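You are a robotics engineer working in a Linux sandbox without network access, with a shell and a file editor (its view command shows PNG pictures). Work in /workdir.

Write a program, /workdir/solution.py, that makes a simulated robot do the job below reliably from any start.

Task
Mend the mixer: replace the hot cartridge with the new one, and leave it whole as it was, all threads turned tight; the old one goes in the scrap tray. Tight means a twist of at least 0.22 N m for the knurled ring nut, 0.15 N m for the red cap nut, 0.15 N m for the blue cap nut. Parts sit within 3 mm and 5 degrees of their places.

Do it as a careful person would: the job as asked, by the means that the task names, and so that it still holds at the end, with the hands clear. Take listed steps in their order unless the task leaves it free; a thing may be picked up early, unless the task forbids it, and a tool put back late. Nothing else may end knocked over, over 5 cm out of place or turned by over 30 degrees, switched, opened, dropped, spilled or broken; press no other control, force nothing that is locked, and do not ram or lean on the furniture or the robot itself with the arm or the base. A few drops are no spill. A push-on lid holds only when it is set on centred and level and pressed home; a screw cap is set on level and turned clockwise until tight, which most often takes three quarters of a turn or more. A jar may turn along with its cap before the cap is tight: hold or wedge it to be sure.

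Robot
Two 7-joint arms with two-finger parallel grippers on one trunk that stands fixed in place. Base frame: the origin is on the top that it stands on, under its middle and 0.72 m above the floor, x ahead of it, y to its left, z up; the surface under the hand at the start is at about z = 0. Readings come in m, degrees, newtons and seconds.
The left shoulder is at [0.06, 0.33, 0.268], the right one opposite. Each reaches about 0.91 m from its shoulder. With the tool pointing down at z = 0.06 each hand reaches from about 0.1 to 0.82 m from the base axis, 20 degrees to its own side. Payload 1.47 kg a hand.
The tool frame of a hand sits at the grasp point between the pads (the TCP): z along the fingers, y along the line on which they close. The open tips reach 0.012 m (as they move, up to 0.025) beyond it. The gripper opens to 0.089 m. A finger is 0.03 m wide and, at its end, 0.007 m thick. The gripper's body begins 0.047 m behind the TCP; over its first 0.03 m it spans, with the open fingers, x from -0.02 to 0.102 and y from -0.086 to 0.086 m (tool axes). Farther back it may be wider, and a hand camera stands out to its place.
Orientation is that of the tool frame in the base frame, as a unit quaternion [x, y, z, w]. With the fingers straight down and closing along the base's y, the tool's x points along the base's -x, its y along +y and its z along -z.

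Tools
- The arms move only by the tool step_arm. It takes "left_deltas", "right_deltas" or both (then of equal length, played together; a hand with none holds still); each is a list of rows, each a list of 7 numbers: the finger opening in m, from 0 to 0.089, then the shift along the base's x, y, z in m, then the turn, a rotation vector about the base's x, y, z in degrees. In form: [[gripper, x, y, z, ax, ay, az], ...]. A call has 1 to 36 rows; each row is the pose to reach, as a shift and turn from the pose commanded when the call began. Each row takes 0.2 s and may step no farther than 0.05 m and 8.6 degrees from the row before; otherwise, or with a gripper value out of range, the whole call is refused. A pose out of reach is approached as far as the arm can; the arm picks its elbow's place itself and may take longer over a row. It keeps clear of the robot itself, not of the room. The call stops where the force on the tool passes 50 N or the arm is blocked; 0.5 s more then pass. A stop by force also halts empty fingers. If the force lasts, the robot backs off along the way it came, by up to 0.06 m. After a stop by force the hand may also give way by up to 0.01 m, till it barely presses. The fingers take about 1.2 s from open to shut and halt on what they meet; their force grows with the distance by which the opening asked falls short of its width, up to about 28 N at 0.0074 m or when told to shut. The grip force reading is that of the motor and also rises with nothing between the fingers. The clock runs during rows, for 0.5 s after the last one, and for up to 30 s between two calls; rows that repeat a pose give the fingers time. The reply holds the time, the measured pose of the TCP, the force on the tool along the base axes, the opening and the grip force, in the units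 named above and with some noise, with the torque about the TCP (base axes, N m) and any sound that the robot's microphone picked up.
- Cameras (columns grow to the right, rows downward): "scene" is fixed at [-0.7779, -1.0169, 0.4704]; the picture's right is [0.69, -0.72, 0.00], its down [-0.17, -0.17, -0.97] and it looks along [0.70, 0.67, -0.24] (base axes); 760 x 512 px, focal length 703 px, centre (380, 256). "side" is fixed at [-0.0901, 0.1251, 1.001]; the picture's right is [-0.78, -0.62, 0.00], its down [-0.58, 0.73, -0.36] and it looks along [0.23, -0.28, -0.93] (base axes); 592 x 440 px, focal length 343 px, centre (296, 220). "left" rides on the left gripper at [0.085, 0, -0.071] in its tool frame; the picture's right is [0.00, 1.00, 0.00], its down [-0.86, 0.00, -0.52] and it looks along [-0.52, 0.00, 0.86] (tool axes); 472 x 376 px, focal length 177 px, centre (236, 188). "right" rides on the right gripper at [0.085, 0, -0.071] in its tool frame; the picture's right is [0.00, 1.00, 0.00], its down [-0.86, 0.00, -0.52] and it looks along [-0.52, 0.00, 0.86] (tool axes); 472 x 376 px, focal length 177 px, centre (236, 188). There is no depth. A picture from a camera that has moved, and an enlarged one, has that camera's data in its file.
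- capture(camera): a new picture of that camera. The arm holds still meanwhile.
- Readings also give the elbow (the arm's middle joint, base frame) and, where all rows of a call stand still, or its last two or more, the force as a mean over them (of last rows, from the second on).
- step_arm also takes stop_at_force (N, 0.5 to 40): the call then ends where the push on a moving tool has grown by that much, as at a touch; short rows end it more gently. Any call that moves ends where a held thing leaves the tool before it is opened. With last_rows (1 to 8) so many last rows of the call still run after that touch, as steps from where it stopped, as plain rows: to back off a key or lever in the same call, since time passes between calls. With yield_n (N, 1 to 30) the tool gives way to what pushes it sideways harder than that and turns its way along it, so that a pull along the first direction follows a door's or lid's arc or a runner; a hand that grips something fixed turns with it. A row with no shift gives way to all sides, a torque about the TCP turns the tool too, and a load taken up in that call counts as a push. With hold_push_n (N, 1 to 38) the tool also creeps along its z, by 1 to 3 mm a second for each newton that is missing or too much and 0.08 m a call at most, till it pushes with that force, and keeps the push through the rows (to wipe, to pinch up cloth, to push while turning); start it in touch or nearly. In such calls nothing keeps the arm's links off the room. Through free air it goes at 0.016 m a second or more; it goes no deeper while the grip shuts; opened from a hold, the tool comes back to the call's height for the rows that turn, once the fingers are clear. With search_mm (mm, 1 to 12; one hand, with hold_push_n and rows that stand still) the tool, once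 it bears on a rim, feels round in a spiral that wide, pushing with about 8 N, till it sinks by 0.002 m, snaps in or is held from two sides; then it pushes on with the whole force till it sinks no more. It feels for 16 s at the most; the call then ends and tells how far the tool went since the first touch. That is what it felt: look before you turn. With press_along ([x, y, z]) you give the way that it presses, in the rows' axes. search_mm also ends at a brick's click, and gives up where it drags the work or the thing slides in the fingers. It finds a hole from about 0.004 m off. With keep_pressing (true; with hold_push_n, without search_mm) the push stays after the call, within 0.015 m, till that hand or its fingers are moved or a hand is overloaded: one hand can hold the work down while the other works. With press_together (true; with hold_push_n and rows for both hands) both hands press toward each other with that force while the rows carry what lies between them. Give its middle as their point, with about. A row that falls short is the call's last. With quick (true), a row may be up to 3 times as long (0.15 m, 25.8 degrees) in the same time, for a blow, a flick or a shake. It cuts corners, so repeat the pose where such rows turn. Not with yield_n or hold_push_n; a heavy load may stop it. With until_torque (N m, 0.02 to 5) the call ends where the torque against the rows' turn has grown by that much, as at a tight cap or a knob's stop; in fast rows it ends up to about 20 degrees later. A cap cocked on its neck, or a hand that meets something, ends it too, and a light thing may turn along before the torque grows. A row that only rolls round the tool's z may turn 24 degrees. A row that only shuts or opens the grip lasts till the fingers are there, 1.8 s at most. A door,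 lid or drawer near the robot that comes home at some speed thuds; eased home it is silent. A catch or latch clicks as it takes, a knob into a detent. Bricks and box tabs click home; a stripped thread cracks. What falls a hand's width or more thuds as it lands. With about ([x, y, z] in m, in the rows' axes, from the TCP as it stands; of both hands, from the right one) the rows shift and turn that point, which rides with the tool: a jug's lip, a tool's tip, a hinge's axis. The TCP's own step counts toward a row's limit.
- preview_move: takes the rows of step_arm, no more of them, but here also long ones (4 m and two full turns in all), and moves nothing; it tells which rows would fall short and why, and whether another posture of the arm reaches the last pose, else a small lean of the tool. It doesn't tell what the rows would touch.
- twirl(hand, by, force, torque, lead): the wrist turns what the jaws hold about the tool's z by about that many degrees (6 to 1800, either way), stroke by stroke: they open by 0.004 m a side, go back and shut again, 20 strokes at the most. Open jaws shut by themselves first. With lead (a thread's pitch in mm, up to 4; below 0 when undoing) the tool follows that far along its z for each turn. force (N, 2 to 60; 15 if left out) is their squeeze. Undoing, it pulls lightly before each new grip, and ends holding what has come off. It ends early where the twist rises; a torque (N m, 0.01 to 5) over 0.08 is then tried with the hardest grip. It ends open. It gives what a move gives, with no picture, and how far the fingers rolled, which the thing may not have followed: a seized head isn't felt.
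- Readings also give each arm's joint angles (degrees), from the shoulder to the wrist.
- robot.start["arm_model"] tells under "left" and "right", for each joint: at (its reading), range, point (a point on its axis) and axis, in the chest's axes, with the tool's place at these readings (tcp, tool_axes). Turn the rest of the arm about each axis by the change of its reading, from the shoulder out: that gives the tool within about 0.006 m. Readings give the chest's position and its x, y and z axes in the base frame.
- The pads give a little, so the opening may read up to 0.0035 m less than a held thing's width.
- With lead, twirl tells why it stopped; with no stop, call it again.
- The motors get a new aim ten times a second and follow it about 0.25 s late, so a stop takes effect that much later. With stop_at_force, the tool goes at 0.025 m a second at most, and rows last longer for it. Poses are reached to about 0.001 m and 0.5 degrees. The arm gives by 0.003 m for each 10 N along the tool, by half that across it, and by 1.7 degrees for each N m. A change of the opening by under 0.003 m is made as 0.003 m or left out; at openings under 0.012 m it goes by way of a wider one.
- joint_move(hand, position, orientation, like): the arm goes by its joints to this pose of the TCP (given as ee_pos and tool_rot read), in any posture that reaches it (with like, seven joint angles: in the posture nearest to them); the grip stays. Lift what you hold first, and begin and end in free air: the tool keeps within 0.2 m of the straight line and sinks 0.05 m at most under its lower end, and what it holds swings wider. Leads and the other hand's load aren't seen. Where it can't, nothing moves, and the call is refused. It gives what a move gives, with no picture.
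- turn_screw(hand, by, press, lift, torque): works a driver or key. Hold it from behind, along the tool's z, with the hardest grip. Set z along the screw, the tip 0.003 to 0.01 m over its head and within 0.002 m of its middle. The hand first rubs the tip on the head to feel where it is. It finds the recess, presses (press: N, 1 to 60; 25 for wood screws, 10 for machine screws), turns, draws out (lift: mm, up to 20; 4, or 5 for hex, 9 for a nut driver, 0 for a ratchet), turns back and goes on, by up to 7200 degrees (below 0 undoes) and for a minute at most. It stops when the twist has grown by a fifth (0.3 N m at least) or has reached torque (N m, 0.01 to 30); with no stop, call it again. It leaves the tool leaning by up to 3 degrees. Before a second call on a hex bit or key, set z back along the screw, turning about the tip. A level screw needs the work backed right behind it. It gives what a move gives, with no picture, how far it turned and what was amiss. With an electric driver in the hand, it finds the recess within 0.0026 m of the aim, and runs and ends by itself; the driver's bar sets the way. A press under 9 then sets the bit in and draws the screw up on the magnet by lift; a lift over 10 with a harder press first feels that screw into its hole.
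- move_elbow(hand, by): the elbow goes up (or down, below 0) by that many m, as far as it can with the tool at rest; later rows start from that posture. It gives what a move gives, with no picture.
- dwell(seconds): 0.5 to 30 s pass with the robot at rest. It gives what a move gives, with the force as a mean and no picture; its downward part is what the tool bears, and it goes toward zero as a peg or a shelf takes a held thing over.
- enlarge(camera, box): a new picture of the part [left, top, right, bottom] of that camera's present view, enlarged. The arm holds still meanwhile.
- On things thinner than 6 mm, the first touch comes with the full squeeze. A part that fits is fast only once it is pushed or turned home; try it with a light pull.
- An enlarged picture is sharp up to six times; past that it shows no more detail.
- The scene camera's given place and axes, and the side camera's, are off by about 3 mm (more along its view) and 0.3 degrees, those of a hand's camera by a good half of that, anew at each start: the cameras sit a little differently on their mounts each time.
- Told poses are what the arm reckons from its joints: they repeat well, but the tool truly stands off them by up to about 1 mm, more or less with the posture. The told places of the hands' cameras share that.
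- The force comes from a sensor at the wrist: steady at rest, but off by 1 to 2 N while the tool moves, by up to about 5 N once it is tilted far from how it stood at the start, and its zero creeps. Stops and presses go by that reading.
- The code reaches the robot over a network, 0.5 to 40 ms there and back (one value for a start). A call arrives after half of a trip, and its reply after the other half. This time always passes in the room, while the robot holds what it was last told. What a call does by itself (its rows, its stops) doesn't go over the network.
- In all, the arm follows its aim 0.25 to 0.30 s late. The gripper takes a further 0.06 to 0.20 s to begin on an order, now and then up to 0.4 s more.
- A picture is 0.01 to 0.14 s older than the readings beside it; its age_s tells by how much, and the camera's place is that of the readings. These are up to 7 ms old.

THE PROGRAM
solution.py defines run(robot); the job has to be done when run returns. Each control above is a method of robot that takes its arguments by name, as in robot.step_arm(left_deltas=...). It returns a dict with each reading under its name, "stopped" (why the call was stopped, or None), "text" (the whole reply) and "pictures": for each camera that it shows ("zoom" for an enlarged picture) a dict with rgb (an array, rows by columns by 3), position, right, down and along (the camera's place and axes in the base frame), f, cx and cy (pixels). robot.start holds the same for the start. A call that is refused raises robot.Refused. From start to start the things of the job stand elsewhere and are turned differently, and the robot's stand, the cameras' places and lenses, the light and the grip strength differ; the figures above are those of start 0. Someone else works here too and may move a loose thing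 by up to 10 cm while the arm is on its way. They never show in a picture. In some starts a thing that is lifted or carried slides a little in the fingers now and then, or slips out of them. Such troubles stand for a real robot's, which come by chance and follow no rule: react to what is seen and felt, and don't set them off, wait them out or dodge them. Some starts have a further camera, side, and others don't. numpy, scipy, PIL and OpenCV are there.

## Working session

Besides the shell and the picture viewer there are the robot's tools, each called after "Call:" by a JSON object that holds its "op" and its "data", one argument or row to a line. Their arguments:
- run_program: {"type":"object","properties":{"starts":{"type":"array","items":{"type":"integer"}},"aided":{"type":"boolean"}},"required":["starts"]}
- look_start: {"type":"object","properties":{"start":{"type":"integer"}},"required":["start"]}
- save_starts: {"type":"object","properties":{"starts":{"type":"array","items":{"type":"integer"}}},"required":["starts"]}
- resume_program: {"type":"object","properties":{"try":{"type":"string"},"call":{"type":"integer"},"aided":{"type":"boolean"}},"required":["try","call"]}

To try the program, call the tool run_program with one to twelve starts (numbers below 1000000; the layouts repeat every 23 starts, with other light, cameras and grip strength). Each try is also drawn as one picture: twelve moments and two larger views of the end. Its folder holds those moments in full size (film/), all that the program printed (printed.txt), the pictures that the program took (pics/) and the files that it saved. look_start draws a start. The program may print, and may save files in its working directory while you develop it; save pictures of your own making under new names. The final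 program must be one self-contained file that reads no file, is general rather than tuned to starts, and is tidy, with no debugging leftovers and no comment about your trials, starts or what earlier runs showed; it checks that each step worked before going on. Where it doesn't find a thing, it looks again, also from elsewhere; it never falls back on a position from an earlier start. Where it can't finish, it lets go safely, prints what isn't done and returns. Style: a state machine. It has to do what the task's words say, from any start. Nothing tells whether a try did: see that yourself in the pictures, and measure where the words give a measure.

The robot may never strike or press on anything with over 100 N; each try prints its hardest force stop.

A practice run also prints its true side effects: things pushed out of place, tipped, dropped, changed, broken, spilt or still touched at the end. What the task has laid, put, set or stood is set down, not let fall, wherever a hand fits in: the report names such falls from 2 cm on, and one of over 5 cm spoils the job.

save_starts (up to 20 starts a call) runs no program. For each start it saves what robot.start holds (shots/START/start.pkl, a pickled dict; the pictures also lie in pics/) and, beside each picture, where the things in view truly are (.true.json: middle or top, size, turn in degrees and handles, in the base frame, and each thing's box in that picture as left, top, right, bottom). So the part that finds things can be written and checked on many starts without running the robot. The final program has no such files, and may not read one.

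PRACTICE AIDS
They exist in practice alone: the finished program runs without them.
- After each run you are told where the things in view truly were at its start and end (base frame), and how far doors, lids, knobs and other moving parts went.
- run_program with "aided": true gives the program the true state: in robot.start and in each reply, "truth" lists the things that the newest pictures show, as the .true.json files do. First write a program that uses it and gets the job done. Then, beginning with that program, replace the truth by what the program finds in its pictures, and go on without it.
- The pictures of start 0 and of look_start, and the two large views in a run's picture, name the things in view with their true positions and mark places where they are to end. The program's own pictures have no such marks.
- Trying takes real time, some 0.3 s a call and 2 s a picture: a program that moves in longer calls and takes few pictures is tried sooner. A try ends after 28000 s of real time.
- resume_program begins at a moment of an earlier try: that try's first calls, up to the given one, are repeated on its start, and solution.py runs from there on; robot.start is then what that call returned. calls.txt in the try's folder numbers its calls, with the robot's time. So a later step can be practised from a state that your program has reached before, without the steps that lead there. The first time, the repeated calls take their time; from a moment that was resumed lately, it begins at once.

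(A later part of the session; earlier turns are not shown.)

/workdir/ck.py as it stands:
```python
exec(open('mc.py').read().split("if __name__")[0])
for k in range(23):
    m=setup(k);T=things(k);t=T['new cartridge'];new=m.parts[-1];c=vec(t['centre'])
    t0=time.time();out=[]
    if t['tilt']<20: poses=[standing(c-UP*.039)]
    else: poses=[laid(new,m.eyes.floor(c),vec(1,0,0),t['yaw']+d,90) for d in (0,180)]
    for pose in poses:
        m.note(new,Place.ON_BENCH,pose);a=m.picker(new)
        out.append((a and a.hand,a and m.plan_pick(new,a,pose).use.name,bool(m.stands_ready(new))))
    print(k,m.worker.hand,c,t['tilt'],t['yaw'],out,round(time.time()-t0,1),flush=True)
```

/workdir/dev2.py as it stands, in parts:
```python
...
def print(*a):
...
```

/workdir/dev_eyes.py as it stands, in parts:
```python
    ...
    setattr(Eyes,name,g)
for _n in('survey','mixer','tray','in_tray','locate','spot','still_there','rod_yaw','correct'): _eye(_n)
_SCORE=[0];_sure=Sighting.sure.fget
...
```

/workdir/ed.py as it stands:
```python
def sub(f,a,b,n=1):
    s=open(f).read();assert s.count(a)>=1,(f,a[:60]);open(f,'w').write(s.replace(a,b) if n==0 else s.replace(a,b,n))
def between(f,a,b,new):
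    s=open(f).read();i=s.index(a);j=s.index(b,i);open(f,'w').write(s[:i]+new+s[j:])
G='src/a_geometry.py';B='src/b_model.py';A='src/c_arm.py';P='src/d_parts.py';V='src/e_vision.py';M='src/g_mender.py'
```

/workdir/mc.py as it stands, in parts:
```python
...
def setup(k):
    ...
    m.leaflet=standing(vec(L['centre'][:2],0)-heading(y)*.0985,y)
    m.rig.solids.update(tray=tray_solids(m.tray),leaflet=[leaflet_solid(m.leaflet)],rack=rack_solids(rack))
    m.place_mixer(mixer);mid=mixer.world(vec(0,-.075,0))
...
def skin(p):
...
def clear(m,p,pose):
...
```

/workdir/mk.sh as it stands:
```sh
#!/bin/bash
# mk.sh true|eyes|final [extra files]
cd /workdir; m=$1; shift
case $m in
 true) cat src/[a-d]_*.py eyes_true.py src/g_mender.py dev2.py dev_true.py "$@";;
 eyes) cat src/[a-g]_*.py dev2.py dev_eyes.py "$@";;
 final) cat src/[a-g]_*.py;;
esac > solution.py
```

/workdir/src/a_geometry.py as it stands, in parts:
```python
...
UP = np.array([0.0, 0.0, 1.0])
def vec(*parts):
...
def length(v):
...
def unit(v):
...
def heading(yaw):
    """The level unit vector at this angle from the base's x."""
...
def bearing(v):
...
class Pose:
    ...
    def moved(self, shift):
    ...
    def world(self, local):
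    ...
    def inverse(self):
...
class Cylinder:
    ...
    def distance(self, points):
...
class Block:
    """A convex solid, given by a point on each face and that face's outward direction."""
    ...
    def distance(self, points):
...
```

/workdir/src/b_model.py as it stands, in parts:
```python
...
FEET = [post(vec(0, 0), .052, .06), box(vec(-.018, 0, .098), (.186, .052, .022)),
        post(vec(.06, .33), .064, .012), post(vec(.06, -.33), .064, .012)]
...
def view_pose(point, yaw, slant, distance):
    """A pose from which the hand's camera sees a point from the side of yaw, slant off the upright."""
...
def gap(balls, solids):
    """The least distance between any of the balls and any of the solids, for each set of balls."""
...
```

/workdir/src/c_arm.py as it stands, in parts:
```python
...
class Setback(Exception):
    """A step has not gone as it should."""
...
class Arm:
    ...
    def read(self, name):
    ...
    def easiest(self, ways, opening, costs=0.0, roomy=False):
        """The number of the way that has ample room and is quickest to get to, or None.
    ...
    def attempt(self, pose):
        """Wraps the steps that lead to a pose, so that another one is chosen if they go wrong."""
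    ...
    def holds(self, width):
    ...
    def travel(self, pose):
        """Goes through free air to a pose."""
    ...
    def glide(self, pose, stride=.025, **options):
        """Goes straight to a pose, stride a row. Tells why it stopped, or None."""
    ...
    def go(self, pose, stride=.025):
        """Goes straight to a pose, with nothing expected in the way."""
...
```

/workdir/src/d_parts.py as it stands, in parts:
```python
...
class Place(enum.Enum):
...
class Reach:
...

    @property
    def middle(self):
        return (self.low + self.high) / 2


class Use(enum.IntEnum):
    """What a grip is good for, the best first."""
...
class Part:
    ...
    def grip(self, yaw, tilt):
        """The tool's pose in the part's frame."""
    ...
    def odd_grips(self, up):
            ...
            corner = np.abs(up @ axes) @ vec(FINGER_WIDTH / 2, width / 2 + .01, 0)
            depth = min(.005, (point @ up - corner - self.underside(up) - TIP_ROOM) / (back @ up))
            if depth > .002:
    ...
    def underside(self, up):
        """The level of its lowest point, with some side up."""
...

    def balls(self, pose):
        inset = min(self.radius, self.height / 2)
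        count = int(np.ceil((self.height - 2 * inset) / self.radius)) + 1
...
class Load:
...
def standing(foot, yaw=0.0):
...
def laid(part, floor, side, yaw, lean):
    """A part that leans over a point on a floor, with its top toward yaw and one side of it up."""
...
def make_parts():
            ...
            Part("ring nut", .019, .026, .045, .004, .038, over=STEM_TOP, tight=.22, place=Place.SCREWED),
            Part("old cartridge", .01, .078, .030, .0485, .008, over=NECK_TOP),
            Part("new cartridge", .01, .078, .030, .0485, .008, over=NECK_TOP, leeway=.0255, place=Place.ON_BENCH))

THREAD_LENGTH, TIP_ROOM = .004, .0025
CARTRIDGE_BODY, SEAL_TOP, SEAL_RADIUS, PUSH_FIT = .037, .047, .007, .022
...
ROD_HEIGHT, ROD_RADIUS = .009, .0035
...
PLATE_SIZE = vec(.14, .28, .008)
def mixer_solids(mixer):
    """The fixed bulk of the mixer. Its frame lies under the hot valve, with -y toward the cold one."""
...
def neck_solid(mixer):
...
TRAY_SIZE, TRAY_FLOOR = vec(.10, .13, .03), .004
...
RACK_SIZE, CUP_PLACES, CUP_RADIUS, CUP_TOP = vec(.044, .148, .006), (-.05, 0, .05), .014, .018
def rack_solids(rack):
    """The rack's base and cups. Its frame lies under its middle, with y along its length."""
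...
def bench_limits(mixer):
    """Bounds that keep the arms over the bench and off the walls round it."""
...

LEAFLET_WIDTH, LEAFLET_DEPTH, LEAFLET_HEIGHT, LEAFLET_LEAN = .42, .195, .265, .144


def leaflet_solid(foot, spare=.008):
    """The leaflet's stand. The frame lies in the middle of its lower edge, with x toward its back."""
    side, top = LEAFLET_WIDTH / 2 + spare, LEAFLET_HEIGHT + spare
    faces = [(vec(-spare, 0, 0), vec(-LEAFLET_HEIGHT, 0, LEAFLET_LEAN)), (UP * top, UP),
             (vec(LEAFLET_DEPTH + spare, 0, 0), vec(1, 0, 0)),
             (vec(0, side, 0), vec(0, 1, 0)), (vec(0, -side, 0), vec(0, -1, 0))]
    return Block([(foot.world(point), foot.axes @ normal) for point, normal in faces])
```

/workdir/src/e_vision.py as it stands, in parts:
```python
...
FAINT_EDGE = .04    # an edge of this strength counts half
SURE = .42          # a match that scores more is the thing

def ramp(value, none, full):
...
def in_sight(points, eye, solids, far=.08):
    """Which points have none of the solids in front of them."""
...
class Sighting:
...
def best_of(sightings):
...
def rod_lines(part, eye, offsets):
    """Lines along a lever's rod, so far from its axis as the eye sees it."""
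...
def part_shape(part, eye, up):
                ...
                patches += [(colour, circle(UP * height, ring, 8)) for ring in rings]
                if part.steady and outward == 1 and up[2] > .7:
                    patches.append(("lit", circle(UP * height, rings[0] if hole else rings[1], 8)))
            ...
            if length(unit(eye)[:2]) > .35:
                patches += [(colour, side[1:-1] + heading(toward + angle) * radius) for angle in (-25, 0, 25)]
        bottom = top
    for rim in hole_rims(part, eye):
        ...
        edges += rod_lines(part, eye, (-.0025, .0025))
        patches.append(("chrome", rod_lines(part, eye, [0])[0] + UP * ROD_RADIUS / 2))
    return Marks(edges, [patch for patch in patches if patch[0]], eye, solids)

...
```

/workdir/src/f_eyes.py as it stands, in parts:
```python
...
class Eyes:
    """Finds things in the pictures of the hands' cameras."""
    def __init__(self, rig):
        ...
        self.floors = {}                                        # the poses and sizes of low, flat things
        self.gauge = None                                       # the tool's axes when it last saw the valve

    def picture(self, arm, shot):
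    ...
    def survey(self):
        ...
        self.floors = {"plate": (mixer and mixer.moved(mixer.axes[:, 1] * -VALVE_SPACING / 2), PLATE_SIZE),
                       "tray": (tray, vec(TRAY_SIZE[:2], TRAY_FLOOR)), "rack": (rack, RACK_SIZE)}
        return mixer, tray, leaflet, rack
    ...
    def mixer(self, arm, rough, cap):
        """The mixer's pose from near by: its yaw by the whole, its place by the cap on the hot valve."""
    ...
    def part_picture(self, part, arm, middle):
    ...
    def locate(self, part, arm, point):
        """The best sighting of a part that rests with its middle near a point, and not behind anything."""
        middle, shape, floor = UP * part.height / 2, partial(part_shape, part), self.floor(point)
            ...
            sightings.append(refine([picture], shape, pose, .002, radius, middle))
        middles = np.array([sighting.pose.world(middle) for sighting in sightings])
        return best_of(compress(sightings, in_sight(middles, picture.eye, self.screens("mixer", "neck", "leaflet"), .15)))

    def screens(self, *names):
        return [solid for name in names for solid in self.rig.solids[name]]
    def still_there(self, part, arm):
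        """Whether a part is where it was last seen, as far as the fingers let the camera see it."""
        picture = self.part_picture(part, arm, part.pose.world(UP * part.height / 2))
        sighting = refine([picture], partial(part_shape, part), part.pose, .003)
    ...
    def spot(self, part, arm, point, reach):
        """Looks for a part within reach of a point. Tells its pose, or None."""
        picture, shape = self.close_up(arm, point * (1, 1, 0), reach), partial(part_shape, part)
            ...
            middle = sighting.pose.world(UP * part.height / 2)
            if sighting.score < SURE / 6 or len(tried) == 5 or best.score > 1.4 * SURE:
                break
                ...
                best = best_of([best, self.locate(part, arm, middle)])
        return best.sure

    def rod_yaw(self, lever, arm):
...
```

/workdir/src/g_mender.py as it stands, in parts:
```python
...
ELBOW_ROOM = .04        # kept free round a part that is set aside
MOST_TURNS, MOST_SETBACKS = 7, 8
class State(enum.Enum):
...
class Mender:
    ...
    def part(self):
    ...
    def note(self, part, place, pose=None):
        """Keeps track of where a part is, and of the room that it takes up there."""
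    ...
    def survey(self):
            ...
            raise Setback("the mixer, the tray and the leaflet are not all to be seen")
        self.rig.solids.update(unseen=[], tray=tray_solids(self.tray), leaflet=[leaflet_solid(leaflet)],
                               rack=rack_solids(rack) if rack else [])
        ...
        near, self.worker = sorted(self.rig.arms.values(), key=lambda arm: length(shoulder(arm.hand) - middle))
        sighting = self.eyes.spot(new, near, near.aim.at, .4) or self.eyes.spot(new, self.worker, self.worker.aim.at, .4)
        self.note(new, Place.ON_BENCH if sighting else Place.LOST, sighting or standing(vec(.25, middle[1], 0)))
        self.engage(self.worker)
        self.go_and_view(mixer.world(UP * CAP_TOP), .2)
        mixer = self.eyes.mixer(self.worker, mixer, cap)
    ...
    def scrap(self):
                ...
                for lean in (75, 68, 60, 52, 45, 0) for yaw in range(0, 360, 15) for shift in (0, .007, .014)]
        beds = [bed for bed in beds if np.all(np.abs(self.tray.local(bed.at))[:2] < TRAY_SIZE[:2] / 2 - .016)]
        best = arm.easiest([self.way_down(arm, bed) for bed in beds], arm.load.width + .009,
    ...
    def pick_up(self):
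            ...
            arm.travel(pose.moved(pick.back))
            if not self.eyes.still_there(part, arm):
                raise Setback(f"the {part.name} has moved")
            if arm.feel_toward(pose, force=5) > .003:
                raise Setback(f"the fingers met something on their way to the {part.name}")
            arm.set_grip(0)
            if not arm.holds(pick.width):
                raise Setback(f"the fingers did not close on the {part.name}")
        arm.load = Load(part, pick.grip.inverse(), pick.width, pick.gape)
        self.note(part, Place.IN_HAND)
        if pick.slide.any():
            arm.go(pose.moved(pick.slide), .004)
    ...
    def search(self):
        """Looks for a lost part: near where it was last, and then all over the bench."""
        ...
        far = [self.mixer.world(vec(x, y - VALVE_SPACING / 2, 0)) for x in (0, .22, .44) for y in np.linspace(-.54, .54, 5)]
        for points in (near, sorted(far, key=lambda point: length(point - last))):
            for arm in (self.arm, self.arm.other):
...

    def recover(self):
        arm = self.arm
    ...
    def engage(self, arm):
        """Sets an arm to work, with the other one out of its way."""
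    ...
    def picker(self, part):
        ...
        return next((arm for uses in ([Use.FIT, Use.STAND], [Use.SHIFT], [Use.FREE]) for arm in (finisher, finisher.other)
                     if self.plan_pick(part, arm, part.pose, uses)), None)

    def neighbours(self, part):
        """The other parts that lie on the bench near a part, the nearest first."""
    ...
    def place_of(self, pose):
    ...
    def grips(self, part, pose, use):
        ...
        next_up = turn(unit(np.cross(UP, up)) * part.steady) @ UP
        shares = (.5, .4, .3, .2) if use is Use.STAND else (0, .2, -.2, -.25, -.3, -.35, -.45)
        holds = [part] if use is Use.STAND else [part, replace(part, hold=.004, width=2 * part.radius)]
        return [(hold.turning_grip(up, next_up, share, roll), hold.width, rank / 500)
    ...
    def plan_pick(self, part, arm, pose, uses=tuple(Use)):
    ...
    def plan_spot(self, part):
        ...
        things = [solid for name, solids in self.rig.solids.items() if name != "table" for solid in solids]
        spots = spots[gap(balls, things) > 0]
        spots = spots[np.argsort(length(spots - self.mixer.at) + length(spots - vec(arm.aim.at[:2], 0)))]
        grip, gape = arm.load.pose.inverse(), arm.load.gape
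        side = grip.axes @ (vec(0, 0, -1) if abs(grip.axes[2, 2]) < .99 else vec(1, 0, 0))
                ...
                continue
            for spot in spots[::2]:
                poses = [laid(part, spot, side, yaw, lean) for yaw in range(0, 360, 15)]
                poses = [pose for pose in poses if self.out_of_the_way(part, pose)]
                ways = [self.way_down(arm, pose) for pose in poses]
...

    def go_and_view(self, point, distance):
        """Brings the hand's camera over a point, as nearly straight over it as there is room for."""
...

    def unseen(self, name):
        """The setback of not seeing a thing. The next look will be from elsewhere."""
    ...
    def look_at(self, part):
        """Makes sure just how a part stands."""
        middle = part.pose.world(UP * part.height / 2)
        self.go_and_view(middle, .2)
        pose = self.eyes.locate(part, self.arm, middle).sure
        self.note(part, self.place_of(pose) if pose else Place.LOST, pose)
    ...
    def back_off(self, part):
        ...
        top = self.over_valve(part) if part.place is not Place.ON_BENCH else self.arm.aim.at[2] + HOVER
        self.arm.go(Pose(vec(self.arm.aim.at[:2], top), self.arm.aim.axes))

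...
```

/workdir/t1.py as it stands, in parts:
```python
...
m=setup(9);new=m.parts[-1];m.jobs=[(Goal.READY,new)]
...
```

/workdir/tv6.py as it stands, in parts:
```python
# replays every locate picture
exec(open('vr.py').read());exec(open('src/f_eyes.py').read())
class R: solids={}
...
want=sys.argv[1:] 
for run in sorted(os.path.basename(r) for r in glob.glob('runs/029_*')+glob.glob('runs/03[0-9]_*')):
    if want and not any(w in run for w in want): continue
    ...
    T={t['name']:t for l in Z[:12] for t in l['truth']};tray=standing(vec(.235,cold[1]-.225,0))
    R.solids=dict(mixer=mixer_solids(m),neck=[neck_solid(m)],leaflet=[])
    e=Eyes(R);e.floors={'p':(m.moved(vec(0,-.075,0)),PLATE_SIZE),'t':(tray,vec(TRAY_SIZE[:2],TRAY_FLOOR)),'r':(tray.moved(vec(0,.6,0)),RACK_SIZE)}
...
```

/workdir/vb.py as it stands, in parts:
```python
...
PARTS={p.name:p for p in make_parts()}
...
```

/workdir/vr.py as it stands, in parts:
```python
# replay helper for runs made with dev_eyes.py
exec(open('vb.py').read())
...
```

View /tmp/a.png

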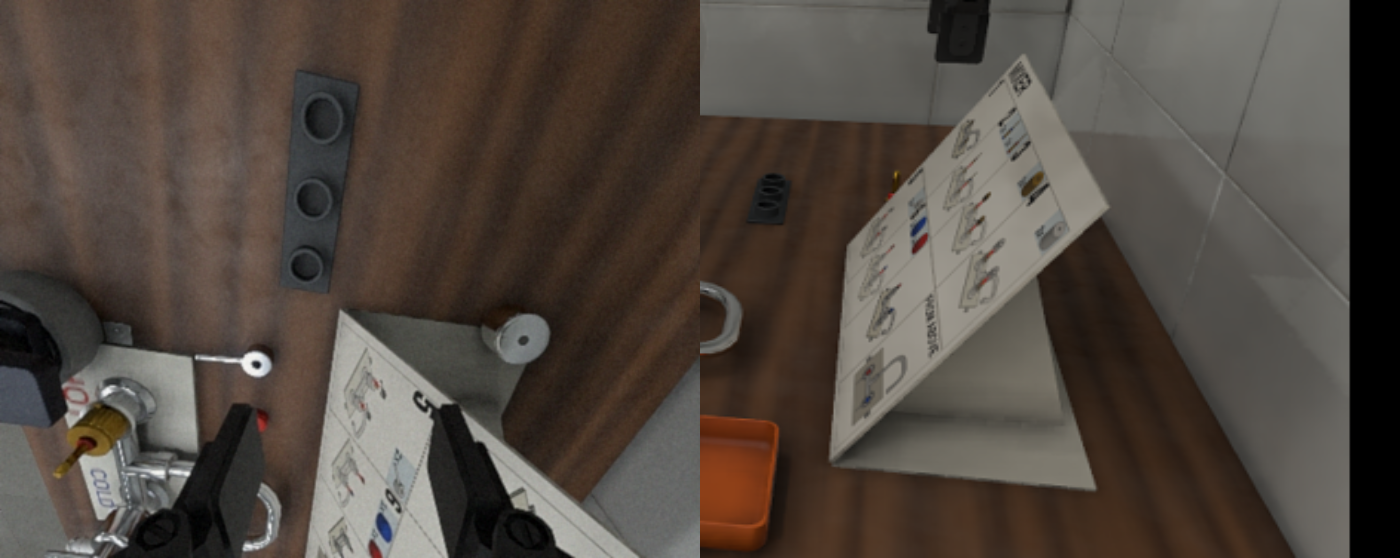

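```bash
cd /workdir && cp -r src /tmp/src_031 && python - <<'E'
exec(open('ed.py').read())
# ---- parts
between(P,'LEAFLET_WIDTH, LEAFLET_DEPTH',"\n    return Block([(foot.world(point), foot.axes @ normal) for point, normal in faces])",'''LEAFLET_WIDTH, LEAFLET_DEPTH, LEAFLET_HEIGHT, LEAFLET_LEAN = .42, .195, .265, .144
LEAFLET_PROP, LEAFLET_FOOT = .30, .002


def leaflet_solids(foot, spare=.008):
    """The leaflet's panel and the prop behind it. The frame lies in the middle of its lower edge, with x toward its back."""
    face, back = unit(vec(-LEAFLET_HEIGHT, 0, LEAFLET_LEAN)), vec(1, 0, 0)
    shared = [(face * spare, face), (UP * (LEAFLET_HEIGHT + spare), UP)]
    solids = []
    for width, rear in ((LEAFLET_WIDTH, (-face * (spare + .004), -face)), (LEAFLET_PROP, (back * (LEAFLET_DEPTH + spare), back))):
        faces = shared + [rear] + [(vec(0, side * (width / 2 + spare), 0), vec(0, side, 0)) for side in (-1, 1)]
        solids.append(Block([(foot.world(point), foot.axes @ normal) for point, normal in faces]))
    return solids
XXX''')
sub(P,"XXX\n    return Block([(foot.world(point), foot.axes @ normal) for point, normal in faces])\n","")
sub(P,".030, .0485, .008",".030, .05, .008",0)
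sub(P,"THREAD_LENGTH, TIP_ROOM = .004, .0025","THREAD_LENGTH = .004\nTIP_ROOM, LEAST_TIP_ROOM = .004, .0028      # between the finger tips and the bench")
sub(P,"self.underside(up) - TIP_ROOM) / (back @ up))","self.underside(up) - LEAST_TIP_ROOM) / (back @ up))")
sub(P,'''    def balls(self, pose):
        inset''','''    def skin(self, pose):
        """Points all over its wall."""
        heights = np.linspace(0, self.height, 7)
        radii = np.where(heights < CARTRIDGE_BODY, self.radius, self.width / 2)
        return pose.world(np.array([UP * height + heading(yaw) * radius
                                    for height, radius in zip(heights, radii) for yaw in range(0, 360, 20)]))

    def balls(self, pose):
        inset''')
# ---- vision
sub(V,"SURE = .42          # a match that scores more is the thing\n","SURE = .42          # a match that scores more is taken for the thing\nCERTAIN = .6        # with more than this, it is no use to look for a better one\n\n")
sub(V,"if part.steady and outward == 1 and up[2] > .7:","if part.steady and not part.rod and outward == 1 and up[2] > .7:")
sub(V,'''                patches += [(colour, side[1:-1] + heading(toward + angle) * radius) for angle in (-25, 0, 25)]
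''','''                patches += [(shade, side[1:-1] + heading(toward + angle) * radius) for angle in (-25, 0, 25)
                            for shade in ((colour, "lit") if colour == "chrome" else (colour,))]
''')
sub(V,'''        patches.append(("chrome", rod_lines(part, eye, [0])[0] + UP * ROD_RADIUS / 2))
''','''        patches += [(shade, rod_lines(part, eye, [0])[0] + UP * ROD_RADIUS / 2) for shade in ("chrome", "lit")]
''')
F='src/f_eyes.py'
sub(F,"        self.gauge = None  ","        self.doubts = []                                        # parts, and places where the fingers missed them\n        self.gauge = None  ")
sub(F,'''"tray": (tray, vec(TRAY_SIZE[:2], TRAY_FLOOR)), "rack": (rack, RACK_SIZE)}''','''"tray": (tray, vec(TRAY_SIZE[:2], TRAY_FLOOR)), "rack": (rack, RACK_SIZE),
                       "leaflet": (leaflet and leaflet.moved(leaflet.axes[:, 0] * LEAFLET_DEPTH / 2),
                                   vec(LEAFLET_DEPTH, LEAFLET_WIDTH, LEAFLET_FOOT))}''')
between(F,"        middles = np.array([sighting.pose.world(middle)","    def screens",'''        return best_of(Sighting(sighting.score * self.credit(part, sighting.pose, picture.eye), sighting.pose)
                       for sighting in sightings)

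    def credit(self, part, pose, eye):
        """How far a sighting is to be believed: a part is not seen behind or inside anything, and
        less so where the fingers have missed it."""
        middle, solids = pose.world(UP * part.height / 2), self.screens("mixer", "neck", "leaflet", "rack", "robot's feet")
        depth = -min(solid.distance(part.skin(pose)).min() for solid in self.screens("mixer", "neck", "rack"))
        misses = sum(other is part and length((point - middle)[:2]) < .025 for other, point in self.doubts)
        return in_sight(middle[None], eye, solids, .15)[0] * ramp(depth, .012, .003) * .88 ** misses

''')
sub(F,'''"""The best sighting of a part that rests with its middle near a point, and not behind anything."""''','''"""The best sighting of a part that rests with its middle near a point."""''')
sub(F,'''"""Looks for a part within reach of a point. Tells its pose, or None."""''','''"""The best sighting of a part within reach of a point."""''')
sub(F,"best.score > 1.4 * SURE","best.score > CERTAIN")
sub(F,"        return best.sure\n","        return best\n")
# ---- mender
sub(M,"leaflet=[leaflet_solid(leaflet)]","leaflet=leaflet_solids(leaflet)")
between(M,"        sighting = self.eyes.spot(new, near","        self.engage(self.worker)\n        self.go_and_view(mixer.world",'''        pose = best_of(self.eyes.spot(new, arm, arm.aim.at, .4) for arm in (near, self.worker)).sure
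        self.note(new, Place.ON_BENCH if pose else Place.LOST, pose or standing(vec(.25, middle[1], 0)))
''')
sub(M,"TRAY_SIZE[:2] / 2 - .016)]","TRAY_SIZE[:2] / 2 - .02)]")
sub(M,'''            if not arm.holds(pick.width):
                raise''','''            if not arm.holds(pick.width):
                self.eyes.doubts.append((part, part.middle))
                raise''')
sub(M,'''            if not self.eyes.still_there(part, arm):
                raise Setback(f"the {part.name} has moved")''','''            if not self.eyes.still_there(part, arm):
                self.eyes.doubts.append((part, part.middle))
                raise Setback(f"the {part.name} is not where it was seen")''')
sub(M,'''        arm.load = Load(part, pick.grip.inverse(), pick.width, pick.gape)
''','''        arm.load = Load(part, pick.grip.inverse(), pick.width, pick.gape)
        self.eyes.doubts.clear()
''')
between(M,"        for points in (near, sorted(far","    def recover",'''        far.sort(key=lambda point: length(point - last))
        for points, arm in product((near, far), (self.arm, self.arm.other)):
            self.engage(arm)
            best = best_of([])
            for point in points:
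                if best.score < CERTAIN and self.view(arm, point, .3):
                    self.go_and_view(point, .3)
                    best = best_of([best, self.eyes.spot(part, arm, point, .16)])
            if best.sure:
                self.note(part, self.place_of(best.pose), best.pose)
                for other in self.neighbours(part):
                    if self.view(arm, other.middle, .3):
                        self.go_and_view(other.middle, .3)
                        self.note(other, other.place, self.eyes.spot(other, arm, other.middle, .08).sure)
                return State.NEXT_JOB
        if not self.eyes.doubts:
            self.setbacks = MOST_SETBACKS
        self.eyes.doubts.clear()
        raise Setback(f"the {part.name} is nowhere to be seen")

''')
sub(M,'''                     if self.plan_pick(part, arm, part.pose, uses)), None)''','''                     if self.plan_pick(part, arm, part.pose, uses) and self.view(arm, part.middle, .2)), None)''')
sub(M,'''        shares = (.5, .4, .3, .2) if use is Use.STAND else (0, .2, -.2, -.25, -.3, -.35, -.45)
''','''        shares = (.5, .4, .3, .2, 0, -.2, -.25, -.3, -.35, -.45)
        shares = shares[2:] if use is Use.SHIFT else shares[:4 if part.steady else 2]
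''')
between(M,"    def go_and_view","    def unseen",'''    def view(self, arm, point, distance):
        """A pose with the hand's camera over a point, as nearly straight over it as there is room for, or None."""
        angles = [(yaw, slant) for slant in (0, 25, 50) for yaw in range(0, 360, 20)]
        for far in (distance, distance + .1):
            poses = [view_pose(point, yaw, slant, far) for yaw, slant in angles]
            best = arm.easiest([[pose] for pose in poses], arm.opening, roomy=True,
                               costs=np.array([slant / 2000 for _, slant in angles]))
            if best is not None:
                return poses[best]
        return None

    def go_and_view(self, point, distance):
        pose = self.view(self.arm, point, distance)
        if not pose:
            raise Setback("the camera does not get there")
        with self.arm.attempt(pose):
            self.arm.travel(pose)

''')
sub(M,'''        middle = part.pose.world(UP * part.height / 2)
        self.go_and_view(middle, .2)
        pose = self.eyes.locate(part, self.arm, middle).sure''','''        self.go_and_view(part.middle, .2)
        pose = self.eyes.locate(part, self.arm, part.middle).sure''')
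sub(F,"self.part_picture(part, arm, part.pose.world(UP * part.height / 2))","self.part_picture(part, arm, part.middle)")
sub(P,'''    @property
    def loose(self):''','''    @property
    def middle(self):
        return self.pose.world(UP * self.height / 2)

    @property
    def loose(self):''')
sub(M,'''        self.arm.go(Pose(vec(self.arm.aim.at[:2], top), self.arm.aim.axes))''','''        if self.arm.glide(Pose(vec(self.arm.aim.at[:2], top), self.arm.aim.axes)):
            raise Setback(f"the hand met something over the {part.name}")''')
sub(M,'''        spots = spots[gap(balls, things) > 0]
        spots = spots[np.argsort(length(spots - self.mixer.at) + length(spots - vec(arm.aim.at[:2], 0)))]
''','''        room = gap(balls, things)
        costs = length(spots - self.mixer.at) + length(spots - vec(arm.aim.at[:2], 0)) - 4 * np.minimum(room, ELBOW_ROOM)
        spots = spots[room > 0][np.argsort(costs[room > 0])]
''')
sub(M,'''            for spot in spots[::2]:
                poses = [laid(part, spot, side, yaw, lean) for yaw in range(0, 360, 15)]
''','''            for spot, yaws in product(spots[::2], np.split(np.arange(0, 360, 15), 4 if lean == 90 else 1)):
                poses = [laid(part, spot, side, yaw, lean) for yaw in yaws]
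''')
for f in ('mc.py',):
    sub(f,"leaflet=[leaflet_solid(m.leaflet)]","leaflet=leaflet_solids(m.leaflet)")
sub('dev_eyes.py',"'locate','spot','still_there',","'locate','spot','still_there',")
E
tail -20 src/d_parts.py; python t1.py; python ck.py | cut -c1-150 | grep -v "FIT', True"
```

```text
    middle = mixer.world(vec(0, -VALVE_SPACING / 2, 0))
    return [Block([(middle + mixer.axes @ edge, -(mixer.axes @ edge))])
            for edge in (vec(.545, 0, 0), vec(0, .71, 0), vec(0, -.8, 0))]


LEAFLET_WIDTH, LEAFLET_DEPTH, LEAFLET_HEIGHT, LEAFLET_LEAN = .42, .195, .265, .144
LEAFLET_PROP, LEAFLET_FOOT = .30, .002


def leaflet_solids(foot, spare=.008):
    """The leaflet's panel and the prop behind it. The frame lies in the middle of its lower edge, with x toward its back."""
    face, back = unit(vec(-LEAFLET_HEIGHT, 0, LEAFLET_LEAN)), vec(1, 0, 0)
    shared = [(face * spare, face), (UP * (LEAFLET_HEIGHT + spare), UP)]
    solids = []
    for width, rear in ((LEAFLET_WIDTH, (-face * (spare + .004), -face)), (LEAFLET_PROP, (back * (LEAFLET_DEPTH + spare), back))):
        faces = shared + [rear] + [(vec(0, side * (width / 2 + spare), 0), vec(0, side, 0)) for side in (-1, 1)]
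        solids.append(Block([(foot.world(point), foot.axes @ normal) for point, normal in faces]))
    return solids


right SHIFT [0.184 0.246 0.033] z [-0.082 -0.447 -0.891] tip [0.182 0.235 0.011] corners [array([ 0.008, -0.   ,  0.05 ]), array([-0.006, -0.   ,  0.077])]
   -> [ 0.28 -0.32  0.  ] [0. 0. 1.]
right SHIFT [0.21  0.271 0.032] z [-0.08  -0.298 -0.951] tip [0.208 0.264 0.009] corners [array([0.003, 0.   , 0.05 ]), array([-0.006,  0.   ,  0.079])]
   -> [0.22 0.26 0.  ] [0. 0. 1.]
right SHIFT [0.216 0.267 0.032] z [-0.034 -0.307 -0.951] tip [0.215 0.259 0.009] corners [array([ 0.003, -0.   ,  0.05 ]), array([-0.006, -0.   ,  0.079])]
   -> [0.22 0.26 0.  ] [0. 0. 1.]
right SHIFT [0.221 0.286 0.029] z [-0.  0. -1.] tip [0.221 0.286 0.004] corners [array([-0.006,  0.   ,  0.05 ]), array([-0.006, -0.   ,  0.08 ])]
   -> [ 0.281 -0.32   0.01 ] [1. 0. 0.]
0 left [0.063 0.123 0.039] 0 151.0 [('left', 'STAND', False)] 0.8
1 left [ 0.082 -0.02   0.047] 0 99.0 [('left', 'STAND', False)] 0.2
6 right [0.119 0.111 0.047] 0 164.0 [('right', 'FIT', False)] 0.2
7 right [0.315 0.448 0.039] 0 -102.0 [('right', 'STAND', False)] 0.8
9 right [0.178 0.217 0.01 ] 90 -10.0 [('right', 'SHIFT', False), ('right', 'SHIFT', False)] 0.3
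14 right [0.113 0.124 0.047] 0 97.0 [('right', 'FIT', False)] 0.2
18 right [0.172 0.378 0.01 ] 90 -88.0 [('left', 'SHIFT', False), ('left', 'STAND', False)] 0.4
19 right [0.174 0.416 0.01 ] 90 90.0 [('left', 'STAND', False), ('left', 'SHIFT', False)] 0.4
```

```bash
cd /workdir && python - <<'E'
exec(open('ed.py').read())
between(M,"            for point in points:\n                if best.score < CERTAIN","                return State.NEXT_JOB\n        if not self.eyes.doubts",'''            for point in points:
                if best.score < CERTAIN:
                    best = best_of([best, self.look_for(part, point, .16)])
            if best.sure:
                self.note(part, self.place_of(best.pose), best.pose)
                for other in self.neighbours(part):
                    self.note(other, other.place, self.look_for(other, other.middle, .08).sure)
''')
sub(M,'''    def unseen(self, name):''','''    def look_for(self, part, point, reach):
        """The best sighting of a part within reach of a point, if the camera gets there."""
        try:
            self.go_and_view(point, .3)
        except Setback:
            return best_of([])
        return self.eyes.spot(part, self.arm, point, reach)

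    def unseen(self, name):''')
sub('tv6.py',"leaflet=[])","leaflet=[],rack=rack_solids(tray.moved(vec(0,.6,0))));R.solids[\"robot's feet\"]=FEET")
sub('tv6.py',"+glob.glob('runs/03[0-9]_*')","+glob.glob('runs/030_*')")
E
cat > tv7.py <<'E'
import collections,sys
R=[l.split() for l in open(sys.argv[1])]
old={tuple(r[:3]):r for r in (l.split() for l in open(sys.argv[2]))} if len(sys.argv)>2 else {}
ok=collections.defaultdict(list)
def good(r):
    sc=float(r[8]);tilt=r[10];tr=r[12];err=float(r[14])
    if tr=='None': return ('FP',tilt) if sc>.42 else None
    return tilt!='None' and abs(float(tilt)-float(tr))<35 and err<5 and sc>.42
for r in R:
    g=good(r);o=old.get(tuple(r[:3]))
    if g is True:
        tr=float(r[12]);ok[r[2],'up' if tr<20 else 'inv' if tr>160 else 'side'].append(float(r[8]))
    if o and good(o)!=g: print(good(o),'->',g,*r,'| was',o[8])
for k,v in sorted(ok.items()): print(k,len(v),min(v),sorted(v)[len(v)//2])
E
python tv6.py > /tmp/tv6_b.txt; python tv7.py /tmp/tv6_b.txt /tmp/tv6_new.txt
cat > tv8.py <<'E'
# replays locate pictures of unaided runs: tv8.py run from to
exec(open('vr.py').read());exec(open('src/f_eyes.py').read())
import re
def eyes_of(run):
    log=open(f'runs/{run}/log.txt').read();s=re.search(r"E survey +(\[.*\]) score",log)[1]
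    Ps=[standing(vec([float(x) for x in a.split()]),float(b)) for a,b in re.findall(r"'\[(.*?)\] x(\S+)",s)]
    m,tray,leaf,rack=Ps
    class R: solids={'mixer':mixer_solids(m),'neck':[neck_solid(m)],'leaflet':leaflet_solids(leaf),'rack':rack_solids(rack),"robot's feet":FEET,'walls':bench_limits(m)}
    e=Eyes(R);e.floors={'p':(m.moved(vec(0,-.075,0)),PLATE_SIZE),'t':(tray,vec(TRAY_SIZE[:2],TRAY_FLOOR)),'r':(rack,RACK_SIZE)};return e
if __name__=='__main__':
  run=sys.argv[1];e=eyes_of(run)
  for l in records(run):
    if not l['tag'].startswith('locate') or not int(sys.argv[2])<=l['n']<=int(sys.argv[3]): continue
    part=PARTS[l['tag'][7:]];p,P=picture(l);e.close_up=lambda *a:P
    d=np.array(p['along'])+np.array(p['right'])*(236-p['cx'])/p['f']+np.array(p['down'])*(188-p['cy'])/p['f'];c=P.eye+d*(part.height/2-P.eye[2])/d[2]
    s=e.locate(part,None,c)
    if s.score>.33: print(l['n'],part.name,'%.2f'%s.score,s.pose.at.round(3),s.pose.axes[:,2].round(1),round(bearing(s.pose.axes[:,0])))
E
python tv8.py 031_start74 279 300; python tv8.py 031_start84 86 345 | grep -v -E 'cartridge|ring'
```

```text
('FP', '0') -> None 52 418 lever slant 29 dist 0.33 score 0.35 tilt 0 true None err 0 | was 0.43
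('FP', '0') -> None 52 436 lever slant 30 dist 0.34 score 0.19 tilt 0 true None err 0 | was 0.44
None -> ('FP', '0') 56 361 lever slant 17 dist 0.30 score 0.47 tilt 0 true None err 0 | was 0.42
('FP', '0') -> None 61 457 lever slant 30 dist 0.33 score 0.15 tilt 0 true None err 0 | was 0.43
('lever', 'up') 34 0.72 0.8
('new_cartridge', 'side') 37 0.44 0.59
('new_cartridge', 'up') 59 0.53 0.69
('old_cartridge', 'side') 10 0.58 0.62
('red_cap_nut', 'inv') 1 0.72 0.72
('red_cap_nut', 'up') 57 0.44 0.66
('ring_nut', 'side') 1 0.72 0.72
('ring_nut', 'up') 42 0.52 0.66
('shroud', 'up') 39 0.6 0.74
282 shroud 0.34 [0.235 0.198 0.042] [ 0. -0. -1.] 0
285 shroud 0.48 [0.429 0.071 0.   ] [0. 0. 1.] 0
90 lever 0.37 [ 0.153 -0.143  0.   ] [0. 0. 1.] -25
91 lever 0.38 [ 0.185 -0.167  0.   ] [0. 0. 1.] 171
93 lever 0.35 [ 0.072 -0.01   0.008] [0. 0. 1.] -136
95 red cap nut 0.41 [ 0.168 -0.144  0.   ] [0. 0. 1.] 0
112 shroud 0.83 [ 0.2  -0.06  0.  ] [0. 0. 1.] 0
272 shroud 0.82 [ 0.2  -0.06  0.  ] [0. 0. 1.] 0
290 lever 0.52 [ 0.301 -0.016  0.   ] [0. 0. 1.] 18
294 lever 0.44 [ 0.07  -0.019  0.008] [0. 0. 1.] 0
296 lever 0.50 [ 0.302 -0.019  0.   ] [0. 0. 1.] -10
308 lever 0.45 [ 0.301 -0.021  0.   ] [0. 0. 1.] -6
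313 lever 0.41 [ 0.201 -0.15   0.   ] [0. 0. 1.] -73
314 lever 0.39 [ 0.139 -0.008  0.008] [0. 0. 1.] -90
318 red cap nut 0.38 [ 0.169 -0.146  0.016] [ 0. -0. -1.] 0
331 lever 0.36 [ 0.304 -0.019  0.   ] [0. 0. 1.] 90
340 lever 0.44 [ 0.302 -0.021  0.   ] [0. 0. 1.] -9
344 lever 0.48 [ 0.302 -0.019  0.   ] [0. 0. 1.] -9
```

```bash
cd /workdir && timeout 570 python mc.py v | cut -c1-400 > /tmp/mc.txt; head -1 /tmp/mc.txt; tail -n +2 /tmp/mc.txt | sort -k2 | awk '{printf "%s | ", $0; if (NR%2==0) print ""}'
```

```text
{('red cap nut', np.str_('up')): '3/15', ('red cap nut', np.str_('down')): '3/18', ('red cap nut', np.str_('lie')): '4/15', ('lever', 'up'): '4/48', ('shroud', np.str_('lie')): '1/15', ('shroud', np.str_('up')): '0/11', ('shroud', np.str_('down')): '1/22', ('ring nut', np.str_('down')): '0/14', ('ring nut', np.str_('lie')): '1/15', ('ring nut', np.str_('up')): '1/19', ('new cartridge', 'lie'): '13
2 lever up [ 0.135 -0.108  0.009] -20 | 2 lever up [ 0.151 -0.092  0.009] 50 | 
8 lever up [ 0.186 -0.097  0.009] 100 | 8 lever up [ 0.205 -0.03   0.009] 160 | 
0 new cartridge lie [ 0.076 -0.163  0.01 ] 75 | 0 new cartridge lie [ 0.149 -0.029  0.01 ] -150 | 
2 new cartridge lie [ 0.15  -0.013  0.01 ] 30 | 2 new cartridge lie [ 0.155 -0.031  0.01 ] -15 | 
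2 new cartridge lie [ 0.179 -0.074  0.01 ] 90 | 0 new cartridge lie [ 0.183 -0.041  0.01 ] -120 | 
2 new cartridge lie [ 0.2   -0.026  0.01 ] -90 | 0 new cartridge lie [ 0.231 -0.253  0.01 ] 105 | 
2 new cartridge lie [-0.014 -0.178  0.01 ] 75 | 0 new cartridge lie [-0.015 -0.254  0.01 ] -15 | 
2 new cartridge lie [-0.019 -0.197  0.01 ] 30 | 8 new cartridge lie [0.107 0.022 0.01 ] 150 | 
2 new cartridge lie [0.173 0.021 0.01 ] -135 | 2 red cap nut down [ 0.152 -0.048  0.008] -90 | 
2 red cap nut down [ 0.188 -0.04   0.008] -90 | 13 red cap nut down [0.053 0.13  0.016] -90 | 
0 red cap nut lie [ 0.137 -0.338  0.016] 90 | 8 red cap nut lie [ 0.186 -0.062  0.012] 165 | 
13 red cap nut lie [ 0.238 -0.306  0.012] 135 | 0 red cap nut lie [-0.028 -0.004  0.02 ] 45 | 
8 red cap nut up [ 0.012 -0.109  0.016] 0 | 8 red cap nut up [0.077 0.168 0.008] 0 | 
2 red cap nut up [0.079 0.156 0.008] 0 | 0 ring nut lie [-0.018 -0.264  0.019] 30 | 
13 ring nut up [ 0.144 -0.26   0.017] 0 | 2 shroud down [0.267 0.205 0.018] -90 | 
8 shroud lie [0.044 0.121 0.031] 30 | 
```

```bash
cd /workdir && cat dev_drop.py
```

```text
# dev only: lets parts fall on purpose, to practise the recovery
_RNG=[None];_PLAN={}
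def _due(arm):
    if not arm.load: return None
    if _RNG[0] is None: _RNG[0]=np.random.default_rng(int(arm.rig.robot.start['pictures']['scene']['rgb'].sum()))
    key=id(arm.load) if _PLAN.get('part') is not arm.load.part or _PLAN.get('load') is not arm.load else None
    if key: _PLAN.update(part=arm.load.part,load=arm.load,left=int(_RNG[0].integers(0,3)) if _RNG[0].random()<P_DROP else 99)
    _PLAN['left']-=1
    return _RNG[0].uniform(.1,.9) if _PLAN['left']==-1 else None
def _drop(arm,pose,share,stride):
    poses=arm.line(arm.aim,pose,stride);k=int(len(poses)*share);load=arm.load
    _log(f'!! DROP {load.part.name} at {poses[k].at} stride {stride}')
    poses=(poses+poses[-1:]*4)[:k+4];arm.load=None
    arm.play([(p,0 if i<k else load.width+.02) for i,p in enumerate(poses)]);arm.set_grip(0);arm.load=load;arm.aim=arm.pose
    raise Slipped(f'the {load.part.name} slipped from the fingers')
_go=Arm.go;_swing=Arm.swing
def _g(self,pose,stride=.025):
    s=_due(self)
    if s: _drop(self,pose,s,stride)
    return _go(self,pose,stride)
def _s(self,posture):
    s=_due(self)
    if s: _drop(self,tool_pose(self.hand,posture),s,.04)
    return _swing(self,posture)
Arm.go=_g;Arm.swing=_s
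P_DROP=.4
```

```bash
cd /workdir && sed -i 's/P_DROP=.4/P_DROP=.25/' dev_drop.py && ./mk.sh eyes dev_drop.py && python -c "import solution" && cat > sm.sh <<'E'
#!/bin/bash
# sm.sh run: the story of a run in brief
grep -E '^!!|   E spot|^@ (make_room|withdraw)' runs/$1/log.txt | sed -E 's/ score / s/; s/\[ +/[/g; s/ +/ /g; s/ t=.*//' | cut -c1-${2:-170} | uniq | head -${3:-40}
E
chmod +x sm.sh
```

```text
(no output)
```

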